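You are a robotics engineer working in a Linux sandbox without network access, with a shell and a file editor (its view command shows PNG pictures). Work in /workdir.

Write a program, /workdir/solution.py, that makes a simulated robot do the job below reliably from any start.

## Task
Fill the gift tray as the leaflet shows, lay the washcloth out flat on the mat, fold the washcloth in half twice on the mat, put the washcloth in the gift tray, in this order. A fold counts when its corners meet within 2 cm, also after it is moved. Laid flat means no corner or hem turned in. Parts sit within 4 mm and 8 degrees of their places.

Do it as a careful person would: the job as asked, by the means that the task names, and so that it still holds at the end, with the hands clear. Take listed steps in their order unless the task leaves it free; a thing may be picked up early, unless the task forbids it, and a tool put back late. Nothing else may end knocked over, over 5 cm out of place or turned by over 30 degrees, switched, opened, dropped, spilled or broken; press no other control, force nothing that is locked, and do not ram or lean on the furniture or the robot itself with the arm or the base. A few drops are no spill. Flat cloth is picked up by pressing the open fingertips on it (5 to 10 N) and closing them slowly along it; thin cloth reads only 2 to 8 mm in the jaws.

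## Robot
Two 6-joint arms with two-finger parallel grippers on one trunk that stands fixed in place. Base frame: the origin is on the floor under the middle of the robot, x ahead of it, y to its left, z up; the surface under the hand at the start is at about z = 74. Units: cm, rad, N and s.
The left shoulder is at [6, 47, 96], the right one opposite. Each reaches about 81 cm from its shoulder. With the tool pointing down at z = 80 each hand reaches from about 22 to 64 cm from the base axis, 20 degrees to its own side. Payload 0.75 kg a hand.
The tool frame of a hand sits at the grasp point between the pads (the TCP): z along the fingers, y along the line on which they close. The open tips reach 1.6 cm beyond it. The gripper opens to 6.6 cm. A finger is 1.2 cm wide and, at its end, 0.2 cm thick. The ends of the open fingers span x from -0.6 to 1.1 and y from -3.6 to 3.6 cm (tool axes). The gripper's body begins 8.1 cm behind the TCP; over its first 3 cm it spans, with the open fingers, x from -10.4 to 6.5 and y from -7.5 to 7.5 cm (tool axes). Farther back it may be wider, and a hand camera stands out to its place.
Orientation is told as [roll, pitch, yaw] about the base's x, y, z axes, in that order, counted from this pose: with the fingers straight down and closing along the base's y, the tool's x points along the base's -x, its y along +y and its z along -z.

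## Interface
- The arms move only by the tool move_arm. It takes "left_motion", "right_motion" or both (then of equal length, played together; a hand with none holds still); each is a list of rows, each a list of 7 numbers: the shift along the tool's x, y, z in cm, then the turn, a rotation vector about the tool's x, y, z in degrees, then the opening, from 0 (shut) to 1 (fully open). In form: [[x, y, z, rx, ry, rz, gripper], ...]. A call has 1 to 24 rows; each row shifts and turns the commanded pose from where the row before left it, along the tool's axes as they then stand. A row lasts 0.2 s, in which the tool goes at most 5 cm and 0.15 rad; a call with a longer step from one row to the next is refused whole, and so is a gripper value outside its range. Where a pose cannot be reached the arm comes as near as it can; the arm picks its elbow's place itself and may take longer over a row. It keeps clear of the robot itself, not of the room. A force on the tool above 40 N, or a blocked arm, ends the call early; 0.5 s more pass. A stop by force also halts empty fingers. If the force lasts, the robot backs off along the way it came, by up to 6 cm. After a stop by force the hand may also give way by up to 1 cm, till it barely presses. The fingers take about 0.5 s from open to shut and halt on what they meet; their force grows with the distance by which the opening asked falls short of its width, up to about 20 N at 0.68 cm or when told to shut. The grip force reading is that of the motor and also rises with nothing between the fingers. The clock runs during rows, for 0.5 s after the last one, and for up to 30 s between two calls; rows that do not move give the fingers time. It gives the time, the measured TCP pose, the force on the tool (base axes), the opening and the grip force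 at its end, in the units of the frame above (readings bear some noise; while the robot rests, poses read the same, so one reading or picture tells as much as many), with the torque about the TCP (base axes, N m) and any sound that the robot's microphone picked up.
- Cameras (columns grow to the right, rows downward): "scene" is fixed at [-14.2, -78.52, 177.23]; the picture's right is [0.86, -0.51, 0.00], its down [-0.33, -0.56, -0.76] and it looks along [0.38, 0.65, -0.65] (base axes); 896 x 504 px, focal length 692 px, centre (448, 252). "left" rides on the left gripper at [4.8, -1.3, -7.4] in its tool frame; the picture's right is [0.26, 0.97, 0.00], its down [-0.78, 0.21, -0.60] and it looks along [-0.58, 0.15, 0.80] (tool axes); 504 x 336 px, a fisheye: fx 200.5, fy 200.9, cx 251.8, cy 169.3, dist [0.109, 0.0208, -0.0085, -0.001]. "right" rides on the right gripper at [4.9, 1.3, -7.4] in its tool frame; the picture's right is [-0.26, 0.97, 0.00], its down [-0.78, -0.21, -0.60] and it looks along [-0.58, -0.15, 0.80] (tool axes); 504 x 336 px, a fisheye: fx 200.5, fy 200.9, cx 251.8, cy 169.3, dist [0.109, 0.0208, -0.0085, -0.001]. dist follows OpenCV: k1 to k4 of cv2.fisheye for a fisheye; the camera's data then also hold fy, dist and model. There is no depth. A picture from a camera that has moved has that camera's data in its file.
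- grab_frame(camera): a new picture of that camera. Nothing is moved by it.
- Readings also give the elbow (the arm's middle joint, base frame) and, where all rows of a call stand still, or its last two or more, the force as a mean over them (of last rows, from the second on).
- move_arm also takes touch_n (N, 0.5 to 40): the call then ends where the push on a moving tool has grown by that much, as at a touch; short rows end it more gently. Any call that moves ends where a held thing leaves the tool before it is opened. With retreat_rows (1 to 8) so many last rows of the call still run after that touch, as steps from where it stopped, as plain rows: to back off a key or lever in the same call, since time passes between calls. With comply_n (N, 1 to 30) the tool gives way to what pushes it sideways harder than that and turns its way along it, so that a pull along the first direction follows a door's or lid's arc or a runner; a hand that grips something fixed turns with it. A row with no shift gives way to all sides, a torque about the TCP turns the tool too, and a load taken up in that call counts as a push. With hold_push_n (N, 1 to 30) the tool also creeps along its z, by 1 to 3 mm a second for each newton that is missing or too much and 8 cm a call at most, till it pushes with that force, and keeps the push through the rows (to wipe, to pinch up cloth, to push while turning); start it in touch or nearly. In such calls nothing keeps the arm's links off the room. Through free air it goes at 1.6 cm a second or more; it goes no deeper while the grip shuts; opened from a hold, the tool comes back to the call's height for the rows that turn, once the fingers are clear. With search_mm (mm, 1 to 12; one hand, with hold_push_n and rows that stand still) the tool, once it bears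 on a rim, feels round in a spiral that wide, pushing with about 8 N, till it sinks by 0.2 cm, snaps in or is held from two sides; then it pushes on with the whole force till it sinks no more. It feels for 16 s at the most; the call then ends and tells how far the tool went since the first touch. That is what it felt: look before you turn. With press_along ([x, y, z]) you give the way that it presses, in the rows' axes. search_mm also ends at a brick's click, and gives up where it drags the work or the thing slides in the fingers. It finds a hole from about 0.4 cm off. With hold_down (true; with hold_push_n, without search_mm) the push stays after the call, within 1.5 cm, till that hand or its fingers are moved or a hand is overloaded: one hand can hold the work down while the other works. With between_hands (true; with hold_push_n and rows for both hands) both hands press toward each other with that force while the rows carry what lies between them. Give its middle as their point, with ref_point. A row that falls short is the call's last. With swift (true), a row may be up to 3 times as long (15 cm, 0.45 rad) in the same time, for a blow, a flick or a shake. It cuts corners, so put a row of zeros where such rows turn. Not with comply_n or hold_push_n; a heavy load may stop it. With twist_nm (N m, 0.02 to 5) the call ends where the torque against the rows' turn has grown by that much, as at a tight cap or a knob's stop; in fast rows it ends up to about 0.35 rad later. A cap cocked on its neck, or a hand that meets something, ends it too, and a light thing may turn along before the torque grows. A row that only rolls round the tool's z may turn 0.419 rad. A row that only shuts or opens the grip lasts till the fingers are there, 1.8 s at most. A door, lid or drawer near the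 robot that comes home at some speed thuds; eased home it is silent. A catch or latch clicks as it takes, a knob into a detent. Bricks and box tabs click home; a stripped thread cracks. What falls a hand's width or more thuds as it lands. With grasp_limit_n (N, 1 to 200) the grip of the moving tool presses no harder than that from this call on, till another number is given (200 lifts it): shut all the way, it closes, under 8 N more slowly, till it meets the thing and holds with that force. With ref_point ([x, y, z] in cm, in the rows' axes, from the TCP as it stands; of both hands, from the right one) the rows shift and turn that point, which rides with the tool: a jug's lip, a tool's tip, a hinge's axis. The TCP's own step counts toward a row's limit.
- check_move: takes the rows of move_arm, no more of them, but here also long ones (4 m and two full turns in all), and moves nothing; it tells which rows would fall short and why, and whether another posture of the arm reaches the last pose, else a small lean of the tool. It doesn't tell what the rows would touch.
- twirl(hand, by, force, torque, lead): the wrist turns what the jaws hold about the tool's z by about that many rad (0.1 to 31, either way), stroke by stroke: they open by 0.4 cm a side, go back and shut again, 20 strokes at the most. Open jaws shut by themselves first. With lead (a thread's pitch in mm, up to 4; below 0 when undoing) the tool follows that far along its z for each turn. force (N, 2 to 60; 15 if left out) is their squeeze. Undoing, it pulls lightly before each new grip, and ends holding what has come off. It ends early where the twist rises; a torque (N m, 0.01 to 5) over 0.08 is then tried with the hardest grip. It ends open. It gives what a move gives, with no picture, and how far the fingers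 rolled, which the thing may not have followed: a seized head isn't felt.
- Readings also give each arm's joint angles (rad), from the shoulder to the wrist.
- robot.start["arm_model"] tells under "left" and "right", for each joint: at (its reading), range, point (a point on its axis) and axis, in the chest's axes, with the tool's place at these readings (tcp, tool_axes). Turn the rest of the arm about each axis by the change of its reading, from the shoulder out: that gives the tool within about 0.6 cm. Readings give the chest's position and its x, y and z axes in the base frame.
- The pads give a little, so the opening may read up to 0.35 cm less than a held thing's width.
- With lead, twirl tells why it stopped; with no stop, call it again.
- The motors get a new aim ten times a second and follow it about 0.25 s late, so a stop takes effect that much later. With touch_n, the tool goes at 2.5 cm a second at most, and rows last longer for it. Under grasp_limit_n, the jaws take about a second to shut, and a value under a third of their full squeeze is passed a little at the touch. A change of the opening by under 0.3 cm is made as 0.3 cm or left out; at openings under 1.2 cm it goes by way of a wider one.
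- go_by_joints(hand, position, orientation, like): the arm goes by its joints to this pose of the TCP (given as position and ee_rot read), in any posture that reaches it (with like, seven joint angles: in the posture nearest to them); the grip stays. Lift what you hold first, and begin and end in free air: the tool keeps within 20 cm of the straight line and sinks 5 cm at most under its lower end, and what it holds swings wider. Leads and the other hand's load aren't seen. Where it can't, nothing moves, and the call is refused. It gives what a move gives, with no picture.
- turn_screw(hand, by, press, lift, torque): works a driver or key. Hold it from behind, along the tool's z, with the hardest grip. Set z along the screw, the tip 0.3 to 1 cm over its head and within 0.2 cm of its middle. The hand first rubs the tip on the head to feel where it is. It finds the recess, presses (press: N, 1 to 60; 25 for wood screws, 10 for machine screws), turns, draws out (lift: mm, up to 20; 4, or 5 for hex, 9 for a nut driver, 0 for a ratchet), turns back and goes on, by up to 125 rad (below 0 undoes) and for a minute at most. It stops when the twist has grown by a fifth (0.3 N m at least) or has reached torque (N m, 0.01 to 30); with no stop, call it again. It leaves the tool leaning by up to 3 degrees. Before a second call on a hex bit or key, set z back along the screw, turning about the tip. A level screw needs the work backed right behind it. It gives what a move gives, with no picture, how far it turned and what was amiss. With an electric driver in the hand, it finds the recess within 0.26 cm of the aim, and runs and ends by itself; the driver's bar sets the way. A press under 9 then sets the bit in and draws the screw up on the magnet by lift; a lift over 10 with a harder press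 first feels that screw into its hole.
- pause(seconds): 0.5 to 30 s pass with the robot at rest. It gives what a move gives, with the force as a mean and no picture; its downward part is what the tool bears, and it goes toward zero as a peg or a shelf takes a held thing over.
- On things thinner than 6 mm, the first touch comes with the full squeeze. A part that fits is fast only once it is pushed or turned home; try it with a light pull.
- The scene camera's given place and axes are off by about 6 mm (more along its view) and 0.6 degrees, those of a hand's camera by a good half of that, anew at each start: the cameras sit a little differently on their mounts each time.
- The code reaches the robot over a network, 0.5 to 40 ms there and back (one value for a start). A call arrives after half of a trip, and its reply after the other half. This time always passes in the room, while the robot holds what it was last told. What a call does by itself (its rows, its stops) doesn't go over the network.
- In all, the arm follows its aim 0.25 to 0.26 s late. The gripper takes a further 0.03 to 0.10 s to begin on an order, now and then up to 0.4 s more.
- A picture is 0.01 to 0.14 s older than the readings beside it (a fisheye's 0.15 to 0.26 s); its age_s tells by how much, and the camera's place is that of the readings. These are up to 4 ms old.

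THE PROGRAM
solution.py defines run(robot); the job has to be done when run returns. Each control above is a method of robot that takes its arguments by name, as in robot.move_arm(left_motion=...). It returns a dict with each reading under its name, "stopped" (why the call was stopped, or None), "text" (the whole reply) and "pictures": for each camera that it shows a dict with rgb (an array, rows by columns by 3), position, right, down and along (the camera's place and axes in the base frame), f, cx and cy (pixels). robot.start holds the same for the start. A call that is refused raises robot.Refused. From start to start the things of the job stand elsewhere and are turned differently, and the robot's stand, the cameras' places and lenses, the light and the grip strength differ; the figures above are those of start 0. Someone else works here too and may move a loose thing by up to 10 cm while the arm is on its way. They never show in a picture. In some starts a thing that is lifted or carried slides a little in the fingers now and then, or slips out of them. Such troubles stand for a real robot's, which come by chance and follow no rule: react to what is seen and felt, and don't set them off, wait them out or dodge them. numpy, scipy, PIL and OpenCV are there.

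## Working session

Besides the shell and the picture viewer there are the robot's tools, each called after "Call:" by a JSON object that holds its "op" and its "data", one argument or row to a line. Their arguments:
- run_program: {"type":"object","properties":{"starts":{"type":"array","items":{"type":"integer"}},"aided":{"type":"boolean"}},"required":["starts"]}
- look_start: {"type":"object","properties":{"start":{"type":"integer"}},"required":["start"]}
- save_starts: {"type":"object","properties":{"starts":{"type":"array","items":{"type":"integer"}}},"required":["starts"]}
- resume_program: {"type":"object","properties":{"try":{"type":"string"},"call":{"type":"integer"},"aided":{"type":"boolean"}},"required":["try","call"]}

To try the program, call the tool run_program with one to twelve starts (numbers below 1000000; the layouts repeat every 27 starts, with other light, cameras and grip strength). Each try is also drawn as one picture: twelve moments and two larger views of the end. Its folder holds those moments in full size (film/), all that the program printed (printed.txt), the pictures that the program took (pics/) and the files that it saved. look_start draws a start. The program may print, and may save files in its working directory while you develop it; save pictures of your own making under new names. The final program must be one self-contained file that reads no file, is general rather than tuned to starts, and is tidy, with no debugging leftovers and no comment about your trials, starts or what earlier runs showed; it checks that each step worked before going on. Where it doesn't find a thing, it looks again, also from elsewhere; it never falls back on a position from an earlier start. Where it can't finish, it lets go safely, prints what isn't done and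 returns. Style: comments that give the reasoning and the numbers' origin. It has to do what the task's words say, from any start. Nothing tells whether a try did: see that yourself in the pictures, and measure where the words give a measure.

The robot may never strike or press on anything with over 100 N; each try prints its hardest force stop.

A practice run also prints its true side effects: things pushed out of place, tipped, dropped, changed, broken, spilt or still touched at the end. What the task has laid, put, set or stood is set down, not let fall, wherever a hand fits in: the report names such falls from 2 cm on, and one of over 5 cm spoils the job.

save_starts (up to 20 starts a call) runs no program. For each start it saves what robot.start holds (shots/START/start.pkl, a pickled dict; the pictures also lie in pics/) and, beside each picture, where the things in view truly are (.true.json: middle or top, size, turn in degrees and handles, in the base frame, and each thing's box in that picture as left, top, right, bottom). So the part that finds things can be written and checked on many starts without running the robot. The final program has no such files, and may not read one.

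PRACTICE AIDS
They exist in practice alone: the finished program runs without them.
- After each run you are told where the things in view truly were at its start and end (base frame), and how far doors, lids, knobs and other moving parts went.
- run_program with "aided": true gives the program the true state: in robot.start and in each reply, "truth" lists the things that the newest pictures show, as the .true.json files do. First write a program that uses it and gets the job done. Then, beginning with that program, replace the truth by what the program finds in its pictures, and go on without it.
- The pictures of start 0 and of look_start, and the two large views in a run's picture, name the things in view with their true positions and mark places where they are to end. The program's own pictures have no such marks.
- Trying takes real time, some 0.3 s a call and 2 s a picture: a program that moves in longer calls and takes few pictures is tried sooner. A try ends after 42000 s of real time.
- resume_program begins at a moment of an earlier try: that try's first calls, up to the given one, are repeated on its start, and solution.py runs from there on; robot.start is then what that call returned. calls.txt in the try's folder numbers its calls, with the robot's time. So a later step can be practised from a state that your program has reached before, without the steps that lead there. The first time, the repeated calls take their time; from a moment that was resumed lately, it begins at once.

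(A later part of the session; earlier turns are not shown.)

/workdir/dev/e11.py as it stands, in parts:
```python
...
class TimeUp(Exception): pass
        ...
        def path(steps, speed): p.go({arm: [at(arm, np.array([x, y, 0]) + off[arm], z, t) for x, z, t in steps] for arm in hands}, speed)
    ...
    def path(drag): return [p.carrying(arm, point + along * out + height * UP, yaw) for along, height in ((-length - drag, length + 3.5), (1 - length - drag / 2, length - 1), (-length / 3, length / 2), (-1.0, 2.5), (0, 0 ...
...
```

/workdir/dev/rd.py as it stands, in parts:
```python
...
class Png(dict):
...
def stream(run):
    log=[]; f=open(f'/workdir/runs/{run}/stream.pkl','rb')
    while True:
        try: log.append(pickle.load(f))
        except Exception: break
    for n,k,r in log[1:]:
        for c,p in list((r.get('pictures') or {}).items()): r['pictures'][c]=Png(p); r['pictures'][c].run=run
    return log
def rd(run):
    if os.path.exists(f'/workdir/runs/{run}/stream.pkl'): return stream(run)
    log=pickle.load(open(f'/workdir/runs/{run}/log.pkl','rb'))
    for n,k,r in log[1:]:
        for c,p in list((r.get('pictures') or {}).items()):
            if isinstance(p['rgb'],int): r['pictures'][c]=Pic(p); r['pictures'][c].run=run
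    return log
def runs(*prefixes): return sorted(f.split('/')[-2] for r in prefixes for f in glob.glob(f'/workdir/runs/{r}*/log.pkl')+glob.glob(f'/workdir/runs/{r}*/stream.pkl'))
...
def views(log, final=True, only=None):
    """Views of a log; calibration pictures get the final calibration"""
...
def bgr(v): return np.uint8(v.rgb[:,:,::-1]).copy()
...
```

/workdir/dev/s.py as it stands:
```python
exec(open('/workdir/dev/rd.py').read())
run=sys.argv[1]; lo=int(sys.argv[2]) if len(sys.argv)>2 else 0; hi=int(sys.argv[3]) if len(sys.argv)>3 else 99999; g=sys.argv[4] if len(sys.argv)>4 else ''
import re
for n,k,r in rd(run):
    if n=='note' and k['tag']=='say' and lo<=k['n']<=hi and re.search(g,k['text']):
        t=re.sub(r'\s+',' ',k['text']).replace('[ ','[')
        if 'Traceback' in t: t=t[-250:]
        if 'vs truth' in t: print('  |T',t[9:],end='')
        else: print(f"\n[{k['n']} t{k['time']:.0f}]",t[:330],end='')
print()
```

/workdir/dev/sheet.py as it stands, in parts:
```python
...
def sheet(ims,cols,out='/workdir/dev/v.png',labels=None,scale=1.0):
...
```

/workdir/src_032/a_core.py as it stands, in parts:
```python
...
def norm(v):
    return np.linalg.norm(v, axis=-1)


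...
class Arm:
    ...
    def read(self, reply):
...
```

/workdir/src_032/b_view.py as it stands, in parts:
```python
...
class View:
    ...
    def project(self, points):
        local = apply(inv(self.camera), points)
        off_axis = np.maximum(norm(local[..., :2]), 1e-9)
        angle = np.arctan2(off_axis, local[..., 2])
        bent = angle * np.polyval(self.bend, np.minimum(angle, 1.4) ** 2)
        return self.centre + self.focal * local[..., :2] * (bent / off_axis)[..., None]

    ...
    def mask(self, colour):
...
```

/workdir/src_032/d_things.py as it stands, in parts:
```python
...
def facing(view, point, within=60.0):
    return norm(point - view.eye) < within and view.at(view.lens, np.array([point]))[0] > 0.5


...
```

```bash
cd /workdir && sed -n 150,347p src/b_view.py; cat src/c_shapes.py src/d_things.py
```

```text
    "pink": (15, 18, 0.13, 9, -0.8, 9),
    "blue": (160, 16, 0.25, 9, -0.9, 9),
    "white": (0, 180, 0, 0.1, -0.35, 9),
}


# ---------------------------------------------------------------------------
# Fitting shapes to the edges in pictures
# ---------------------------------------------------------------------------

def polyline(corners, spacing=0.25, closed=True):
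    """Points along a polygon, each with its tangent, clear of the corners."""
    corners = np.array(corners, float)
    ends = np.roll(corners, -1, axis=0) if closed else corners[1:]
    parts = []
    for a, b in zip(corners, ends):
        count = max(2, int(norm(b - a) / spacing))
        shares = (np.arange(count) + 0.75) / (count + 0.5)
        parts.append(np.c_[a + shares[:, None] * (b - a), np.tile(unit(b - a), (count, 1))])
    return np.vstack(parts)


def rectangle(x, y, length, width, z):
    """Corners, anticlockwise from above."""
    return np.array([[x + i * length / 2, y + j * width / 2, z] for i, j in ((-1, -1), (1, -1), (1, 1), (-1, 1))])


def find_edges(view, M, edges, image, reach, kind="step", least=3.0):
    """Looks across model edges for the image's own. Returns the model points
    that found one, with its pixel and normal.

    kind: "step" is any change of colour, "drop" a fall from an edge's left to
    its right, "ridge" a thin bright line.
    """
    pixels = view.project(apply(M, edges[:, :3]))
    along = unit(view.project(apply(M, edges[:, :3] + 0.02 * edges[:, 3:6])) - pixels)
    across = np.c_[-along[:, 1], along[:, 0]]
    offsets = np.arange(-np.ceil(reach) - 2, np.ceil(reach) + 2.1, 0.5)
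    grid = pixels[:, None] + across[:, None] * offsets[:, None]
    profile = sum(sample(image, grid + k * along[:, None]) for k in (-1, 0, 1)) / 3
    clear = sample(view.clear, grid) > 0.99
    clear = clear[:, :-8] & clear[:, 4:-4] & clear[:, 8:]
    if kind == "ridge":
        score = profile[:, 4:-4] - np.maximum(profile[:, :-8], profile[:, 8:])
    else:
        score = profile[:, 2:-6] - profile[:, 6:-2]
        score = norm(score) if kind == "step" else score
    offsets = offsets[4:-4]
    peaks = (score[:, 1:-1] >= score[:, :-2]) & (score[:, 1:-1] > score[:, 2:]) & clear[:, 1:-1]
    # A near edge counts for more than a far one of the same strength.
    ranking = np.where(peaks, score[:, 1:-1] * np.exp(-(offsets[1:-1] / reach) ** 2), 0)
    best, rows = ranking.argmax(1) + 1, np.arange(len(edges))
    a, b, c = (score[rows, best + k] for k in (-1, 0, 1))
    found = (ranking.max(1, initial=0) > 0) & (b > least)
    offset = offsets[best] + 0.25 * (a - c) / np.minimum(a - 2 * b + c, -1e-6)
    return edges[found, :3], (pixels + across * offset[:, None])[found], across[found]


def fit_edges(sightings, M, prior, spread, scale):
    """Robust Gauss-Newton fit of the pose M to (view, offset, points, pixels,
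    normals) sightings, held to a prior pose by the spreads of its six
    coordinates. Returns the pose, the misses in pixels and the information."""
    def misses(pose_):
        return np.concatenate([((view.project(apply(offset @ pose_, points)) - pixels) * normals).sum(1)
                               for view, offset, points, pixels, normals in sightings])

    stiffness = np.diag(1 / np.square(spread))
    for _ in range(4):
        miss = misses(M)
        J = np.array([(misses(M @ from_six(step)) - miss) / 1e-4 for step in np.eye(6) * 1e-4]).T
        # Neighbouring points share their errors, so each counts as good to 1 px at best.
        weights = 1 / (1 + (miss / scale) ** 2) ** 2 / max(1.0, scale) ** 2
        information = (J.T * weights) @ J + stiffness
        M = M @ from_six(-np.linalg.solve(information, (J.T * weights) @ miss + stiffness @ to_six(inv(prior) @ M)))
    return M, misses(M), information


# ---------------------------------------------------------------------------
# The mat as a calibration target
# ---------------------------------------------------------------------------

MAT_HALF, MAT_TOP, MAT_PITCH = 19.0, TABLE + 0.2, 3.8   # 38 cm square, ruled in 9 x 9 cells
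MAT_OUTLINE = polyline(rectangle(0, 0, 2 * MAT_HALF, 2 * MAT_HALF, 0), 0.5)
MAT_GRID = np.vstack([polyline(np.array([[k, -4.5, 0], [k, 4.5, 0]])[:, order] * MAT_PITCH, 0.5, False)
                      for k in np.arange(-4.5, 5) for order in ([0, 1, 2], [1, 0, 2])])


def mat_guesses(view):
    """Poses of the mat from its colour, best first. An uncalibrated camera may be
    turned by 6 degrees about any axis, so such turns are tried as well."""
    votes = np.float32(view.mask("mat")) - view.mask("table")
    xs, ys = np.arange(-10.0, 100.0), np.arange(-70.0, 60.0)
    plane = np.stack([*np.meshgrid(xs, ys, indexing="ij"), np.full((len(xs), len(ys)), MAT_TOP)], -1)
    guesses = []
    for angles in itertools.product(np.radians([-5, 0, 5]), repeat=3):
        turn = pose(view.eye) @ pose(R=rot(angles)) @ pose(-view.eye)
        seen = view.at(votes, apply(turn, plane))
        inner, outer = (cv2.boxFilter(seen, -1, (n, n), normalize=False) for n in (38, 46))
        score = 2 * inner - outer
        i, j = np.unravel_index(score.argmax(), score.shape)
        guesses.append((score[i, j], turn @ pose((xs[i] - 0.5, ys[j] - 0.5, MAT_TOP))))
    return [M for _, M in sorted(guesses, key=lambda guess: -guess[0])]


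def fit_mat(view, guess):
    """Pose of the mat by its outline and then its ruled lines; None if they don't fit."""
    mat, table = (cv2.GaussianBlur(np.float32(view.mask(kind)), (0, 0), 2) for kind in ("mat", "table"))
    border = (mat - table) * (cv2.dilate(mat, disc(4)) > 0.5) * (cv2.dilate(table, disc(4)) > 0.5)
    grey, spread, M = view.smooth.mean(2), np.r_[[3.0] * 3, [0.1] * 3], guess
    for reach in (16, 10, 6, 3):
        found = find_edges(view, M, MAT_OUTLINE, np.clip(border, -0.7, 0.7), reach, "drop", 0.45)
        M = fit_edges([(view, np.eye(4), *found)], M, guess, spread, reach / 3)[0]
    for reach in (6, 4, 3, 2, 1.5):
        grid = MAT_GRID[view.at(cv2.dilate(mat, disc(2)), apply(M, MAT_GRID[:, :3])) > 0.5]
        if len(grid) < 200:
            return None
        found = find_edges(view, M, grid, grey, reach, "ridge", 1.5)
        M, miss, information = fit_edges([(view, np.eye(4), *found)], M, guess, spread, reach / 4)
    # Lines that don't fit agree by chance at a seventh of their points. They repeat,
    # so a fit that is one cell off shows only at the outline, half a cell each way.
    inside, outside = (apply(M, MAT_OUTLINE[:, :3] * share) for share in (0.88, 1.12))
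    spills = (view.at(table, inside) > 0.7).sum() + (view.at(mat, outside) > 0.7).sum()
    if (np.abs(miss) < 0.4).sum() < max(150, 0.3 * len(grid)) or spills > 25:
        return None
    return M, information


# How far an arm's errors may be from zero (rad and cm): the joint offsets, the
# camera's mount and the arm's base, after the figures given for the robot.
ERROR_SPREAD = np.r_[0.03, 0.02, 0.03, 0.08, 0.04, 0.04, [0.25] * 3, [0.005] * 3, [0.25] * 3, [0.006] * 3]


def adjust(arms, sightings, mat):
    """Fits both arms' errors and the mat's place to all sightings of the mat.
    Returns the place, and each sighting's miss in standard deviations."""
    def unpack(x):
        return upright(x[0], x[1], MAT_TOP, x[2]), dict(zip(arms, x[3:].reshape(2, -1) * ERROR_SPREAD))

    def misses(x):
        place, errors = unpack(x)
        parts = [weight @ to_six(inv(arm.true(q, errors[arm]) @ arm.mount(errors[arm]) @ seen) @ place)
                 for arm, q, seen, weight in sightings]
        return np.concatenate(parts + [x[3:], [x[2] / 5]])

    start = np.concatenate([mat[:2, 3], [yaw_of(mat)]] + [arm.errors / ERROR_SPREAD for arm in arms])
    fit = least_squares(misses, start, method="lm", xtol=1e-4, ftol=1e-4)
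    mat, errors = unpack(fit.x)
    for arm in arms:
        arm.errors = errors[arm]
    return mat, norm(fit.fun[:6 * len(sightings)].reshape(-1, 6))


def sight_mat(view, mat):
    """A sighting of the mat for `adjust`, or None."""
    for guess in itertools.chain([] if mat is None else [mat], mat_guesses(view)[:6]):
        fit = fit_mat(view, guess)
        if fit is not None:
            # Half a millimetre and a twentieth of a degree are left unexplained by the model.
            noise = np.linalg.inv(fit[1]) + np.diag(np.r_[[0.04] * 3, [0.001] * 3] ** 2)
            return view.arm, view.q, inv(view.camera) @ fit[0], np.linalg.cholesky(np.linalg.inv(noise)).T
    return None


def calibrate(body):
    """Looks at the mat from varied postures; returns its pose and the pictures."""
    # (x, distance to the side, z, yaw toward the middle, tilt, lean sideways):
    # between them they move every joint. The hands stay 30 cm apart. The last
    # three serve only where glare or things on the mat spoilt earlier pictures.
    postures = [(30, 22, 106, 15, 15, 0), (27, 16, 92, 40, 5, 20), (42, 16, 91, 110, 30, -15),
                (44, 30, 100, 130, 0, 0), (34, 32, 102, 70, 10, -15), (30, 26, 104, 20, 20, 10),
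                (38, 17, 98, 60, 20, 0), (28, 18, 98, -10, 10, -10), (44, 18, 100, 150, 15, 10)]
    sightings, views, mat = [], [], None
    for x, aside, z, yaw, tilt, lean in postures:
        middle = 0.0 if mat is None else np.clip(mat[1, 3], -12, 12)
        paths = {}
        for arm in body.arms:
            M = arm.reaching((x, middle + arm.side * aside, z), -arm.side * yaw, tilt)
            roll = rot(np.radians(arm.side * lean) * heading(arm.azimuth(M[:3, 3])))
            paths[arm] = [pose(M[:3, 3], roll @ M[:3, :3])]
        body.move_both(paths)
        for arm in body.arms:
            views.append(body.look(arm))
            sighting = sight_mat(views[-1], mat)
            if sighting is not None:
                sightings.append(sighting)
                mat, misses = adjust(body.arms, sightings, views[-1].camera @ sighting[2] if mat is None else mat)
                if misses.max() > 8:
                    del sightings[misses.argmax()]
                    mat, _ = adjust(body.arms, sightings, mat)
        fewest = min(sum(sighting[0] is arm for sighting in sightings) for arm in body.arms)
        if fewest >= 6:
            break
    if fewest < 3:
        raise Trouble("the mat was not seen well enough to calibrate the arms")
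    for view in views:
        view.tool = view.arm.true(view.q)
        view.camera = view.tool @ view.arm.mount()
    return mat, views


# ---------------------------------------------------------------------------
# The things' shapes, measured in close pictures. Each has its origin in the
# middle of its foot, x along its length.
# ---------------------------------------------------------------------------

def ring(x, y, radius, z, count=32):
    """Points of a circle, each with its tangent."""
    angles = np.arange(count) * 2 * np.pi / count
    cos, sin, zero = np.cos(angles), np.sin(angles), np.zeros(count)
    return np.c_[x + radius * cos, y + radius * sin, zero + z, -sin, cos, zero]


def lattice(low, high, spacing=0.6):
    axes = [np.linspace(a, b, int((b - a) / spacing) + 2) for a, b in zip(low, high)]
    return np.stack(np.meshgrid(*axes), -1).reshape(-1, 3)


def box_solid(low, high):
    return np.r_[np.c_[np.eye(3), high], np.c_[-np.eye(3), -np.array(low)]]


class Block:
    """A box-shaped part: its solid, points that fill it, its corners and edges."""

    def __init__(self, colour, length, width, height, x=0.0, y=0.0):
        foot, top = (rectangle(x, y, length, width, z) for z in (0.0, height))
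        self.colour, self.corners = colour, np.r_[foot, top]
        self.solid, self.points = box_solid(foot[0], top[2]), lattice(foot[0], top[2])
        self.lines = np.vstack([polyline(foot), polyline(top)] + [polyline(pair, closed=False) for pair in zip(foot, top)])

    def edges(self, eye):
        return self.lines


class Drum:
    """A round part; the edges of its sides depend on where it is seen from."""

    def __init__(self, colour, diameter, low, high):
        self.colour, self.radius, self.ends = colour, diameter / 2, (low, high)
        self.rims = np.vstack([ring(0, 0, self.radius, z) for z in self.ends])
        self.corners = self.rims[:, :3]
        sides = np.c_[ring(0, 0, 1, 0, 16)[:, :3], np.full(16, 0.98 * self.radius)]
        self.solid = np.r_[sides, [[0, 0, 1, high], [0, 0, -1, -low]]]
        self.points = np.vstack([ring(0, 0, radius, z, 16)[:, :3] for z in np.linspace(low, high, 8)
                                 for radius in (self.radius, self.radius / 2)])

    def edges(self, eye):
        half = np.degrees(np.arccos(min(1.0, self.radius / (norm(eye[:2]) + 1e-9))))
        feet = [self.radius * heading(bearing(eye) + turn) for turn in (half, -half)]
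        return np.vstack([self.rims] + [polyline([foot + UP * z for z in self.ends], 0.2, False) for foot in feet])


class Shape:
    """`parts` are convex; `lines` are edges beyond (or, with own_edges off, in place
    of) theirs. `period` is the turn after which it looks the same, 0 if round."""

    def __init__(self, name, parts, period, lines=(), own_edges=True, topples=False):
        self.name, self.parts, self.period = name, parts, period
        self.lines, self.own_edges = list(lines), own_edges
        self.points = np.vstack([part.points for part in parts])
        self.low, self.high = self.points.min(0), self.points.max(0)
        self.size, self.middle = self.high - self.low, (self.low + self.high) / 2
        # The ways in which it can rest, each with its middle over the origin.
        turns = [(0, 0, 0)] + [(0, 90, 0)] * topples + [(90, 0, 0)] * (topples and period > 0)
        self.stances = []
        for turn in turns:
            R = rot(np.radians(turn))
            self.stances.append(pose(UP * (np.abs(R) @ self.size)[2] / 2 - R @ self.middle, R))

    def edges(self, eye):
        return np.vstack([part.edges(eye) for part in self.parts if self.own_edges] + self.lines)


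TRAY_FLOOR, TRAY_RIM, INSERT_TOP, POCKET_DEPTH = 0.5, 2.4, 3.0, 1.6
TRAY = Shape("tray", [Block("any wood", 21.2, 27.6, TRAY_FLOOR)]
             + [Block("any wood", 0.6, 27.6, TRAY_RIM, x=x) for x in (-10.3, 10.3)]
             + [Block("any wood", 21.2, 0.6, TRAY_RIM, y=y) for y in (-13.5, 13.5)]
             + [Block("any wood", 0.6, 0.6, TRAY_RIM, x, 6.9) for x in (-9.7, 9.7)], 180, own_edges=False,
             lines=[polyline(rectangle(0, 0, *size), 0.4)
                    for size in ((21.2, 27.6, 0), (21.2, 27.6, TRAY_RIM), (20.0, 26.4, TRAY_RIM))])
CANDLE = Shape("candle", [Drum("purple", 4.2, 0, 5.0)], 0, topples=True)
BOTTLE = Shape("bottle", [Drum("pink", 3.2, 0, 5.5), Drum(None, 2.4, 6.0, 7.2)], 0, topples=True)
BALM = Shape("lip balm", [Drum("blue", 1.6, 0, 4.6), Drum("white", 1.7, 4.6, 6.4)], 0, topples=True)
SOAP = Shape("soap", [Block("yellow", 6.0, 2.2, 4.8)], 180, topples=True)
CARD = Shape("card", [Block("white", 6.0, 0.25, 7.0)], 180)
REST = Shape("card rest", [Block("wood", 7.4, 3.2, 2.6)], 180)
# Where the leaflet puts the parts: the insert behind the tray's two stops with
# its slot toward the end wall, and the gifts in the pockets of the insert.
BAY = pose((0, 10.2, TRAY_FLOOR))
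POCKETS = {CARD: (-1.07, 1.65), SOAP: (-1.07, -1.0), CANDLE: (-7.16, 0.0), BOTTLE: (4.58, 0.0), BALM: (8.25, 0.0)}
INSERT = Shape("insert", [Block("walnut", 19.8, 5.8, INSERT_TOP)], 360, lines=[
    polyline(rectangle(*POCKETS[CARD], 6.15, 0.35, INSERT_TOP)),
    polyline(rectangle(*POCKETS[SOAP], 6.15, 2.35, INSERT_TOP)),
    *(ring(*POCKETS[shape], radius, INSERT_TOP) for shape, radius in ((CANDLE, 2.175), (BOTTLE, 1.68), (BALM, 0.93)))])
SEATS = {shape: pose((*place, INSERT_TOP - POCKET_DEPTH)) for shape, place in POCKETS.items()} | {INSERT: BAY}


# ---------------------------------------------------------------------------
# Finding things: their colours give a rough pose, their edges the exact one
# ---------------------------------------------------------------------------

class Thing:
    """A shape and its pose, which rides with its carrier: a thing, a hand or None."""

    def __init__(self, shape):
        self.shape, self.name = shape, shape.name
        self.carrier = self.offset = None
        self.origin = self.held_width = None   # where it was taken from, and what the jaws then read
        self.seated, self.sweeps = False, 0

    def settle(self, M, carrier):
        self.carrier, self.offset = carrier, M if carrier is None else inv(carrier.pose) @ M

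    def rides_on(self, carrier):
        return self.carrier is carrier or (isinstance(self.carrier, Thing) and self.carrier.rides_on(carrier))

    @property
    def pose(self):
        return self.offset if self.carrier is None else self.carrier.pose @ self.offset

    @property
    def middle(self):
        return apply(self.pose, self.shape.middle)

    @property
    def points(self):
        return apply(self.pose, self.shape.points)


def lean_of(M):
    """Degrees between a pose's z and the vertical."""
    return np.degrees(np.arccos(min(1.0, abs(M[2, 2]))))


def level_grid(low, high, step, z):
    xs, ys = (np.arange(a, b + step / 2, step) for a, b in zip(low, high))
    return np.stack([*np.meshgrid(xs, ys, indexing="ij"), np.full((len(xs), len(ys)), z)], -1)


def votes(view, colour):
    """For a colour 1, for the bare ground -1, and less against for what may hide it."""
    ground = view.mask("table") | view.mask("mat")
    return np.select([view.mask(colour), ground, view.clear], [1.0, -1.0, -0.4], 0.0)


def candidates(shape, views, area):
    """The likeliest places in an area: spots of the thing's colour and size."""
    found = []
    # From straight above, the lip balm shows nothing but its cap.
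    for part in shape.parts if shape is BALM else shape.parts[:1]:
        grid = level_grid(*area, 0.5, TABLE + part.points[:, 2].mean())
        seen = sum(view.at(view.clear, grid) for view in views)
        plan = sum(view.at(view.mask(part.colour), grid) for view in views) / (seen + 0.5)
        sigma = np.sqrt(shape.size[0] * shape.size[1]) / 3 / 0.5
        blurred = [cv2.GaussianBlur(plan, (0, 0), k * sigma, borderType=cv2.BORDER_CONSTANT) for k in (1, 2.5)]
        score = blurred[0] - blurred[1]
        peaks = (score == cv2.dilate(score, disc(6))) & (score > max(0.01, 0.4 * score.max()))
        found += list(grid[peaks][np.argsort(-score[peaks])[:3]])
    return found


def match(shape, stance, views, centre, radius, yaws, floor):
    """Slides the thing's silhouettes, with a border that counts against, over the
    views' votes. Returns the best agreement (1 at most) and its pose."""
    step = np.clip(shape.size.max() / 40, 0.15, 0.3)
    level = floor + apply(stance, shape.middle)[2]
    half = int((norm(shape.size[:2]) / 2 + shape.size[2] + 1) / step)
    slack = int(radius / step)
    grid = level_grid(centre[:2] - (half + slack) * step, centre[:2] + (half + slack) * step, step, level)
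    colours = {part.colour for part in shape.parts} - {None}
    plans = {(view, colour): view.at(votes(view, colour), grid) for view in views for colour in colours}
    best = (-np.inf, None)
    for yaw in yaws:
        M = upright(*centre[:2], floor, yaw) @ stance
        agreement = weight = 0.0
        for (view, colour), plan in plans.items():
            own, other = np.zeros((2, 2 * half + 1, 2 * half + 1), np.uint8)
            for part in shape.parts:
                rays = apply(M, part.corners) - view.eye
                cast = view.eye + rays * ((level - view.eye[2]) / np.minimum(rays[:, 2:], -1.0))
                cells = np.int32(16 * ((cast[:, :2] - centre[:2]) / step + half)[:, ::-1])
                cv2.fillConvexPoly(own if part.colour == colour else other, cv2.convexHull(cells), 1, shift=4)
            template = (2 * np.float32(own) - cv2.dilate(own, disc(4))) * (1 - other)
            agreement = agreement + cv2.matchTemplate(plan, template, cv2.TM_CCORR)
            weight = weight + cv2.matchTemplate(np.float32(plan != 0), np.abs(template), cv2.TM_CCORR)
        # Half a silhouette is added, so that a glimpse cannot score high.
        score = agreement / (weight + 0.5 * np.abs(template).sum() + 1)
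        cell = np.unravel_index(score.argmax(), score.shape)
        if score[cell] > best[0]:
            best = (score[cell], shifted(M, np.r_[(np.array(cell) - slack) * step, 0]))
    return best


def visible_edges(shape, M, view, others):
    """The edges that no part of the thing itself, or of another, hides from a view."""
    edges = shape.edges(apply(inv(M), view.eye))
    points = apply(M, edges[:, :3])
    shown = view.at(view.clear, points) > 0.5
    for other, place in [(shape, M)] + [(thing.shape, thing.pose) for thing in others]:
        eye = apply(inv(place), view.eye)
        rays = apply(inv(place), points) - eye
        for part in other.parts:
            # Its own parts are shrunk, or they would hide their edges; others grow by their error.
            margin = -0.03 if other is shape else 0.08
            shown &= entry(eye, rays, part.solid + [0, 0, 0, margin]) > 1
    return edges[shown]


# How far a pose may be from the guess (cm and rad): resting on a support, in level
# axes, and held in the jaws, in the tool's axes, where it can slide and swivel.
RESTING = (1.0, 1.0, 0.2, 0.01, 0.01, 0.1)
HELD = (0.5, 0.1, 0.5, 0.015, 0.1, 0.02)
ASKEW = (0.7, 0.7, 0.4, 0.1, 0.1, 0.05)   # with one side on the rim of its seat
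PROPPED = (1.0, 1.0, 1.0, 0.15, 0.15, 0.1)   # anyhow on other things


def fit_shape(shape, guess, views, others, reach=5.0, spread=RESTING, axes=None):
    """Fits a shape to the edges in views, from up to `reach` pixels away. Returns
    its pose, the share of its edge points that agree and their number."""
    frame = pose(apply(guess, shape.middle)) if axes is None else axes
    in_frame, change = inv(frame) @ guess, np.eye(4)
    for reach in np.geomspace(reach, 1.5, 4):
        M, sightings, total = frame @ change @ in_frame, [], 0
        for view in views:
            edges = visible_edges(shape, M, view, others)
            points, pixels, normals = find_edges(view, M, edges, view.smooth, reach, least=7.0)
            sightings.append((view, frame, apply(in_frame, points), pixels, normals))
            total += len(edges)
        change, miss, _ = fit_edges(sightings, change, np.eye(4), spread, reach / 3)
    agreeing = (np.abs(miss) < 0.8).sum()
    return frame @ change @ in_frame, agreeing / (total + 10), agreeing


def facing(view, point, within=60.0):
    return norm(point - view.eye) < within and view.at(view.lens, np.array([point]))[0] > 0.5


def nearest_views(views, point):
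    return sorted((view for view in views if facing(view, point)), key=lambda view: norm(view.eye - point))[:4]


def askew_fits(shape, seat, views, others):
    """Scored poses of a part that hangs in its seat, with one side on the rim."""
    fits = []
    for way, rise in itertools.product(range(0, 360, 90 if shape.period else 60), (0.45, 0.8)):
        half = min(np.abs(heading(way)) @ shape.size, shape.size[:2].max()) / 2
        guess = seat @ pose(UP * (POCKET_DEPTH - rise), rot(heading(way + 90) * min(0.45, rise / half)))
        M, share, _ = fit_shape(shape, guess, views, others, 9.0, ASKEW)
        agreement, _ = match(shape, pose(R=M[:3, :3]), views, M[:3, 3], 0.3, [0], M[2, 3])
        fits.append((agreement + share - 0.1, M))   # in doubt, a part stands straight
    return fits


def propped_fits(shape, rough, views, others):
    """Scored poses of a thing that has fallen onto others, and lies higher and aslant."""
    fits, middle = [], pose(apply(rough, shape.middle))
    slants = [np.zeros(3)] + [0.2 * heading(yaw_of(rough) + turn) for turn in range(0, 360, 90)]
    for lift, slant in itertools.product((1.0, 3.0, 5.0), slants):
        stance = middle @ pose(UP * lift, rot(slant)) @ inv(middle) @ rough
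        _, M = match(shape, pose(R=stance[:3, :3]), views, stance[:3, 3], 3.0, [0], stance[2, 3])
        M, share, _ = fit_shape(shape, M, views, others, 9.0, PROPPED)
        agreement, _ = match(shape, pose(R=M[:3, :3]), views, M[:3, 3], 0.3, [0], M[2, 3])
        fits.append((agreement + share - 0.07, M))
    return fits


def search(shape, views, others, area, floors=(TABLE + 0.25,), last=None, seat=None, fallen=False):
    """The pose of a shape somewhere in an area (lowest and highest x, y), or None. Its
    last known pose, if it stood upright, is always among those tried, and so is its seat."""
    hits, fits = [], []
    if seat is not None and nearest_views(views, seat[:3, 3]):
        fits = askew_fits(shape, seat, nearest_views(views, seat[:3, 3]), others)
    if last is not None and lean_of(last) < 10 and nearest_views(views, last[:3, 3]):
        level = upright(*last[:2, 3], min(floors, key=lambda floor: abs(floor - last[2, 3])), yaw_of(last))
        hits.append((1.0, level, np.eye(4), shape.period, nearest_views(views, last[:3, 3])))
    for centre in candidates(shape, views, area):
        near = nearest_views(views, centre)
        for stance, floor in itertools.product(shape.stances if near else [], floors):
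            turns = 180 if shape.period else 360 * (abs(stance[2, 2]) < 0.9)
            agreement, M = match(shape, stance, near, centre, 2 + shape.size.max() / 4, range(0, max(turns, 1), 15), floor)
            hits.append((agreement, M @ inv(stance), stance, turns, near))
            if shape is TRAY:   # nearly square, so a quarter turn may score better by chance
                hits.append((agreement, M @ upright(0, 0, 0, 90), stance, turns, near))
    for _, base, stance, turns, near in sorted(hits, key=lambda hit: -hit[0])[:5]:
        yaws = yaw_of(base) + (np.arange(-9, 10, 1.5) if turns else np.zeros(1))
        agreement, rough = match(shape, stance, near, base[:3, 3], 1.5, yaws, base[2, 3])
        # A silhouette may be the same after half a turn; inner edges tell which is right.
        for turn in range(0, max(shape.period, 1), 180) if agreement > 0.15 else []:
            M, share, _ = fit_shape(shape, rough @ upright(0, 0, 0, turn), near, others)
            fits.append((agreement + share, M))
    # True poses score 0.3 to 0.65 by colour and 0.6 to 0.95 by edges.
    score, M = max(fits, key=lambda fit: fit[0], default=(0, None))
    if fallen and M is not None and score < 1.3:
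        for turn in range(0, max(shape.period, 1), 180):
            fits += propped_fits(shape, M @ upright(0, 0, 0, turn), nearest_views(views, M[:3, 3]) or views, others)
        score, M = max(fits, key=lambda fit: fit[0])
    return M if score > 0.8 else None
```

```bash
cd /workdir && cat dev/sheet.py | head -30; python3 - <<'E'
import sys; sys.path.insert(0,'/workdir/dev')
from rd import *
log=rd('032_start507'); V=views(log); print([(v.n,v.arm.name[0]) for v in V])
B=np.array([40.6,-51.8,78.1]); sel=[v for v in V if v.arm.name=='right' and facing(v,B)]
ims=[]; 
for v in sel[-12:]:
    im=bgr(v); u=v.project(B); m=v.mask('pink')
    c=cv2.getRectSubPix(im,(150,100),tuple(map(float,u))); mm=cv2.getRectSubPix(np.uint8(m)*255,(150,100),tuple(map(float,u)))
    ims.append(cv2.resize(np.hstack([c,np.dstack([mm]*3)]),None,fx=1.6,fy=1.6))
    P=v.project(B+[0,0,-1]).astype(int); x,y=P; print(v.n,round(norm(v.eye-B)),v.smooth[y,x].round(),v.hue[:,y,x].round(),v.chroma[:,y,x].round(2),v.light[y,x].round(2))
sheet(ims,3,labels=[str(v.n) for v in sel[-12:]],scale=1)
E
```

```text
import sys,cv2,numpy as np,os
def sheet(ims,cols,out='/workdir/dev/v.png',labels=None,scale=1.0):
    ims=[cv2.imread(i) if isinstance(i,str) else np.ascontiguousarray(i) for i in ims]
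    if scale!=1: ims=[cv2.resize(i,None,fx=scale,fy=scale,interpolation=cv2.INTER_CUBIC if scale>1 else cv2.INTER_AREA) for i in ims]
    h=max(i.shape[0] for i in ims); w=max(i.shape[1] for i in ims)
    rows=-(-len(ims)//cols); S=np.zeros((rows*h,cols*w,3),np.uint8)
    for k,i in enumerate(ims):
        y,x=k//cols*h,k%cols*w; S[y:y+i.shape[0],x:x+i.shape[1]]=i
        if labels: cv2.putText(S,str(labels[k]),(x+3,y+14),0,0.5,(0,255,255),1)
    cv2.imwrite(out,S)
if __name__=='__main__':
    cols=int(sys.argv[1]); sc=float(sys.argv[2]); f=sys.argv[3:]
    sheet(f,cols,labels=[os.path.basename(x)[:-4] for x in f],scale=sc)[ WARN:0@0.670] global loadsave.cpp:275 findDecoder imread_('/workdir/runs/032_start507/pics/007_left.png'): can't open/read file: check file path/integrity
Traceback (most recent call last):
  File "<stdin>", line 3, in <module>
  File "/workdir/dev/rd.py", line 46, in views
    v=View(pic,a.tool@a.mount(),a); v.balance(k['colour']); v.truth=tr; v.n=k['n']; v.width=a.width; out.append(v)
  File "<string>", line 488, in __init__
  File "/workdir/dev/rd.py", line 17, in __getitem__
    return cv2.imread(f'/workdir/runs/{s.run}/pics/{v}.png')[:,:,::-1].copy() if key=='rgb' else v
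           ~~~~~~~~~~~~~~~~~~~~~~~~~~~~~~~~~~~~~~~~~~~~~~~~~^^^^^^^^^^
TypeError: 'NoneType' object is not subscriptable
```

View /workdir/dev/v.png

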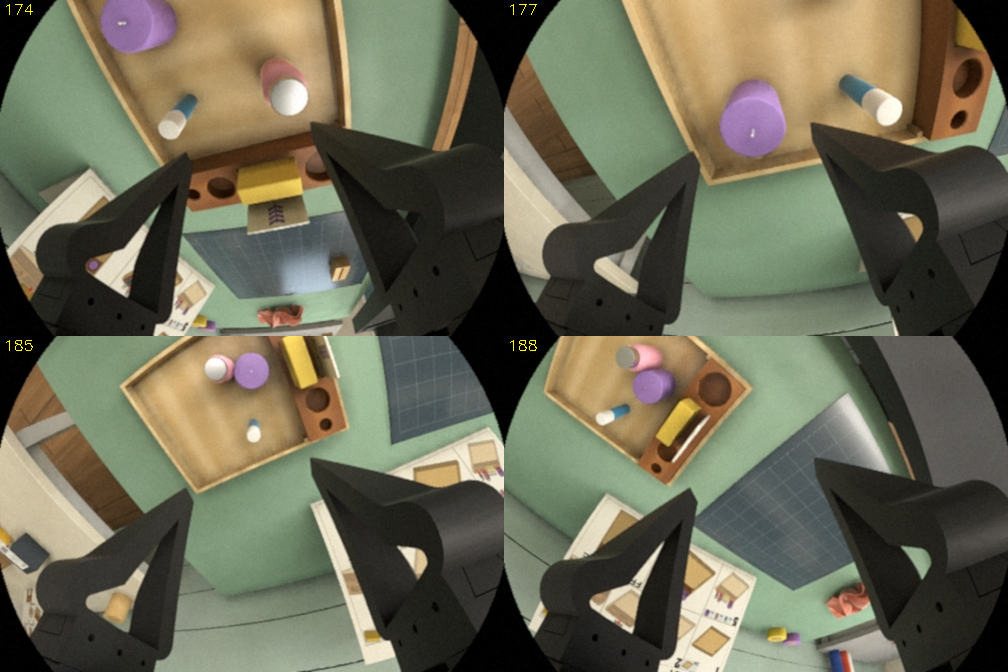

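```bash
cd /workdir && python3 - <<'E'
s=open('dev/rd.py').read()
s=s.replace('''    for n,k,r in log[1:]:
        for c,p in list((r.get('pictures') or {}).items()): r['pictures'][c]=Png(p); r['pictures'][c].run=run
    return log
''','''    names=iter(sorted((os.path.basename(f)[:-4] for f in glob.glob(f'/workdir/runs/{run}/pics/*.png') if not os.path.basename(f).startswith('000')),key=lambda n:int(n.split('_')[0])))
    for n,k,r in log[1:]:
        for c,p in list((r.get('pictures') or {}).items()):
            p['rgb']=next(names); assert p['rgb'].endswith(c); r['pictures'][c]=Png(p); r['pictures'][c].run=run
    return log
''')
open('dev/rd.py','w').write(s)
E
python3 - <<'E'
import sys; sys.path.insert(0,'/workdir/dev')
from rd import *
log=rd('032_start507'); V=views(log)
B=np.array([40.6,-51.8,78.1]); sel=[v for v in V if v.arm.name=='right' and facing(v,B)]
ims=[]; 
for v in sel[-12:]:
    im=bgr(v); u=v.project(B); m=v.mask('pink')
    c=cv2.getRectSubPix(im,(150,100),tuple(map(float,u))); mm=cv2.getRectSubPix(np.uint8(m)*255,(150,100),tuple(map(float,u)))
    ims.append(cv2.resize(np.hstack([c,np.dstack([mm]*3)]),None,fx=1.3,fy=1.3))
    P=v.project(B+[0,0,-1]).astype(int); x,y=P; print(v.n,round(norm(v.eye-B)),v.smooth[y,x].round(),v.hue[:,y,x].round(),v.chroma[:,y,x].round(2),v.light[y,x].round(2))
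sheet(ims,3,labels=[str(v.n) for v in sel[-12:]],scale=1)
print([k for n,k,r in log if n=='note' and k['tag']=='view'][-1]['colour'],[k for n,k,r in log if n=='note' and k['tag']=='view'][-1]['things'].keys())
E
```

```text
4 48 [255. 253. 255.] [72. 72. 72.] [0.02 0.02 0.02] 0.15
8 40 [252. 242. 251.] [52. 52. 52.] [0.06 0.06 0.06] 0.11
24 41 [254. 251. 255.] [68. 68. 68.] [0.03 0.03 0.03] 0.15
28 44 [72. 71. 72.] [83. 83. 83.] [0.02 0.02 0.02] -1.09
32 41 [255. 249. 255.] [59. 59. 59.] [0.04 0.04 0.04] 0.14
36 37 [255. 254. 255.] [77. 77. 77.] [0.02 0.02 0.02] 0.16
42 16 [198. 199. 200.] [110. 110. 110.] [0.02 0.02 0.02] -0.09
45 17 [153. 140. 128.] [-44. -44. -44.] [0.12 0.12 0.12] -0.43
48 18 [254. 231. 246.] [38. 38. 38.] [0.12 0.12 0.12] 0.06
52 44 [67. 68. 67.] [156. 156. 156.] [0.01 0.01 0.01] -1.14
56 41 [238. 230. 239.] [55. 55. 55.] [0.06 0.06 0.06] 0.06
60 37 [253. 243. 252.] [48. 48. 48.] [0.06 0.06 0.06] 0.11
[181.08 216.84 190.08] dict_keys(['tray', 'insert', 'soap', 'candle'])
```

View /workdir/dev/v.png

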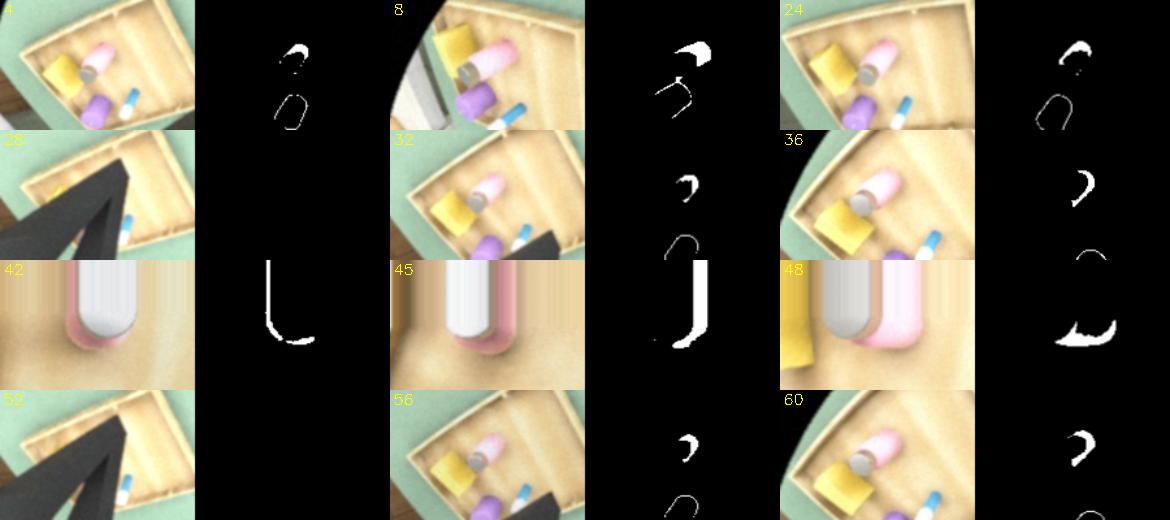

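```bash
cd /workdir && python3 dev/s.py 032_start505 0 9999 '^(?!sweep)' | cut -c1-170 | head -75
```

```text
[36 t34] DONE take_stock
[36 t34] tray shift [4. -11. 0.]
[39 t46] refit tray [-0. -0.07 -0. -0. 0. 0.01] 0.72 112
[41 t50] take tray [-0.09 -0.04 -0.05] [-0.5 -1.1 1.4]
[42 t51] width 0.56
[54 t70] refit card rest [0.01 0.02 0. 0.12 0.01 0.12] 0.69 85
[56 t75] take card rest [0.01 0.03 -0.01] [0.5 0.3 2.7]
[57 t81] width 3.43
[61 t86] refit card rest held [-0.06 -0.16 -0. 0.14 -0.47 0.15] 0.7 57
[62 t87] set down card rest [0.32 -0.22 0.65 0. -0.01 -0. ] [-3.6 6.8 9.3]
[67 t95] refit insert [-0.04 -0.04 0.13 0.21 0.34 -0.2 ] 0.89 252
[82 t132] refit insert [-0.04 0.19 -0.02 -0.12 -0.32 -0.17] 0.91 342
[84 t134] take insert [0.01 0.12 0.1 ] [-1.8 -5.4 0.5]
[85 t135] width 5.75
[91 t150] refit insert held [-0.18 -0.04 0.01 -0.13 0.12 -0.1 ] 0.88 306
[92 t151] set down insert [-0.09 -0.1 0.09 -0. 0.01 -0. ] [-1.4 -3.3 9.6]
[104 t172] refit insert [0.09 0.07 0.11 0.15 -0.03 -0.11] 0.87 313
[107 t175] take insert [0.14 0.08 0.13] [-0.3 -1.3 1. ]
[108 t176] width 5.73
[112 t184] refit insert held [-0.08 0.03 -0.04 -0.17 0.51 0.13] 0.8 264
[112 t184] refit tray [-0.03 0.01 0. 0. 0. -0.02] 0.7 128
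[116 t189] way [1. 1. 0.]
[128 t205] refit insert held [-0.2 -0.02 0.16 -0.51 5.62 0.37] 0.83 274
[131 t212] refit insert held [-0. 0.01 0.02 0.36 0.06 0.05] 0.81 265
[132 t213] set down insert [0.08 -0.07 0.01 0. -0. 0.01] [-3. -2.9 6.7]
[134 t216] LOST the insert would not go into the tray
[150 t237] refit insert [0.03 0.01 -0.08 0.16 0.05 0.02] 0.89 322
[152 t240] take insert [0.02 0.12 0.04] [1.2 0.8 0.5]
[153 t241] width 5.75
[157 t249] refit insert held [-0.04 0.03 -0.01 -0.3 0.71 0.34] 0.83 278
[157 t249] refit tray [-0.02 0.02 0. 0. -0. 0.03] 0.79 172
[159 t252] way [1. 1. 0.]
[175 t272] seated insert [0.02 -0.01 0.06 -0.22 -0.01 -0.41] 0.87
[175 t272] refit insert [0.02 -0.01 0.1 -0.12 -0.19 -0.43] 0.89 327
[178 t277] refit card rest [-0.02 0.34 -0. 0.6 0.01 0.72] 0.52 74
[182 t282] take card [0.09 -0.06 0.06] [-0.3 -0.3 1.9]
[183 t284] width 0.0
[185 t286] LOST the right hand missed the card
[194 t298] refit card rest [-0.3 -0.18 0.1 0.63 5.3 2.09] 0.65 86
[197 t302] take card [-0.09 -0.01 -0.07] [0.6 -0.5 0.5]
[198 t304] width 0.0
[200 t306] LOST the right hand missed the card
[209 t317] refit card rest [-0.2 -0.17 0.58 0.23 7.85 2.78] 0.6 84
[211 t322] take card [-0.01 0.11 0.13] [-0.2 0.1 1. ]
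[212 t323] width 0.0
[214 t326] LOST the right hand missed the card
[224 t340] refit card rest [-0.13 -0.05 -0.53 -2.53 -2.48 -0.07] 0.56 77
[228 t346] take card [0.03 0.11 0.07] [-1.9 2.8 0.7]
[229 t351] width 0.08
[231 t354] LOST the left hand missed the card
[241 t372] refit card rest [0.01 -0.14 -0.18 -1.35 -0.99 0.19] 0.74 119
[244 t378] take card rest [0.49 0.58 -0.6 ] [-3.4 -7.3 14.9]
[245 t379] width 2.48
[247 t383] LOST the right hand missed the card rest
[257 t399] refit card rest [-0.23 -0.43 -0.21 -2.44 0.86 0.94] 0.66 97
[260 t403] take card [0.11 -0.13 0.19] [-0.4 -1.3 0.2]
[261 t404] width 0.0
[263 t407] LOST the right hand missed the card
[272 t418] refit card rest [-0.25 0.04 -0.28 1. 7.52 0.06] 0.62 96
[274 t422] take card [0. 0.03 0.22] [-0.5 -1.4 0.9]
[275 t423] width 0.0
[277 t426] LOST the right hand missed the card
[286 t437] refit card rest [-0.24 0.04 -0.3 0.75 7.59 0.28] 0.57 89
[288 t441] take card [-0.05 -0. 0.09] [-1.1 -2. 0.4]
[289 t442] width 0.0
[291 t445] LOST the right hand missed the card
[297 t453] ersist(things[shape], lambda: self.pack(shape)) ~~~~~~~~~~~~^^^^^^^^^^^^^^^^^^^^^^^^^^^^^^^^^^^^^^^^^ File "solution.py", line 1647, in persist raise Trouble(f
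[299 t456] DONE stand_clear
```

View /workdir/runs/032_start505/film.png

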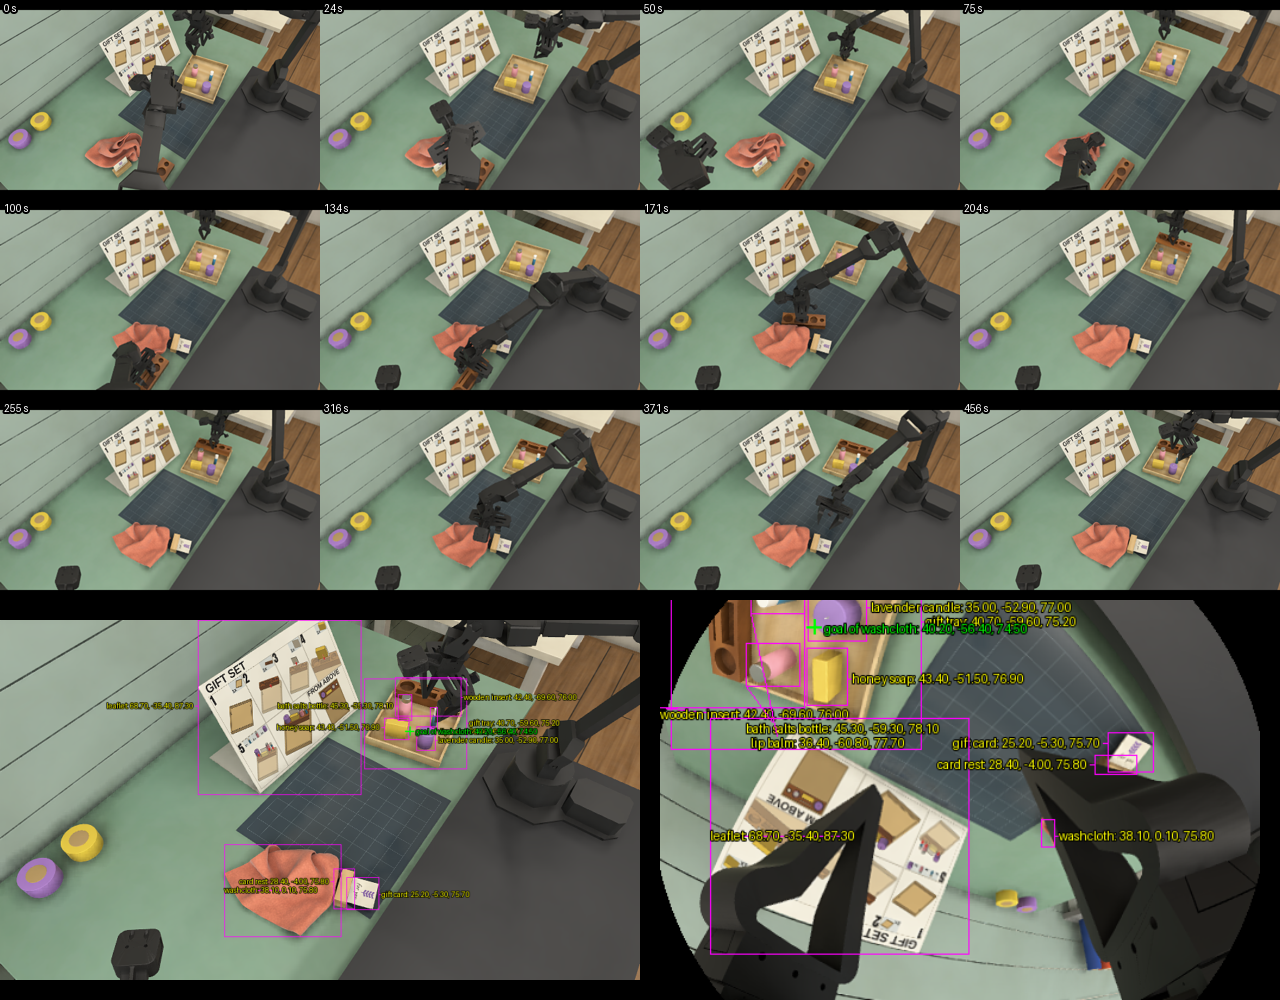

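```bash
cd /workdir && python3 - <<'E'
import sys; sys.path.insert(0,'/workdir/dev')
from rd import *
log=rd('032_start505'); V=[v for v in views(log) if v.n in (54,61,67,178)]
sheet([bgr(v) for v in V],2,labels=[v.n for v in V],scale=1.2)
for r in runs('029','031','032'):
    T=[k['text'] for n,k,x in rd(r) if n=='note' and k['tag']=='say']
    print(r,[T[i+1].split()[-1] for i,t in enumerate(T[:-1]) if t.startswith('take card rest') and T[i+1].startswith('width')])
E
```

```text
029_start409 ['33.1', '33.4']
029_start412 ['25.2', '24.9']
029_start414 ['31.1', '30.7']
029_start417 ['32.9', '32.9']
029_start420 ['25.2', '25.0']
029_start422 ['33.4', '32.5']
029_start423 ['24.7']
029_start425 ['23.1']
029_start431 ['33.3', '32.6']
031_start460 ['32.8', '33.6']
031_start461 ['26.8']
031_start464 ['22.0', '22.4']
031_start467 ['20.9', '21.5']
031_start469 ['33.0', '33.4']
031_start483 ['31.2', '30.7']
032_start489 ['3.09', '3.08']
032_start492 ['3.14', '3.07']
032_start497 ['3.11', '3.08']
032_start500 ['3.11']
032_start505 ['3.43', '2.48']
032_start507 []
032_start509 ['3.12', '3.1', '3.14']
032_start510 ['3.14', '3.1']
032_start511 ['3.1', '3.07']
```

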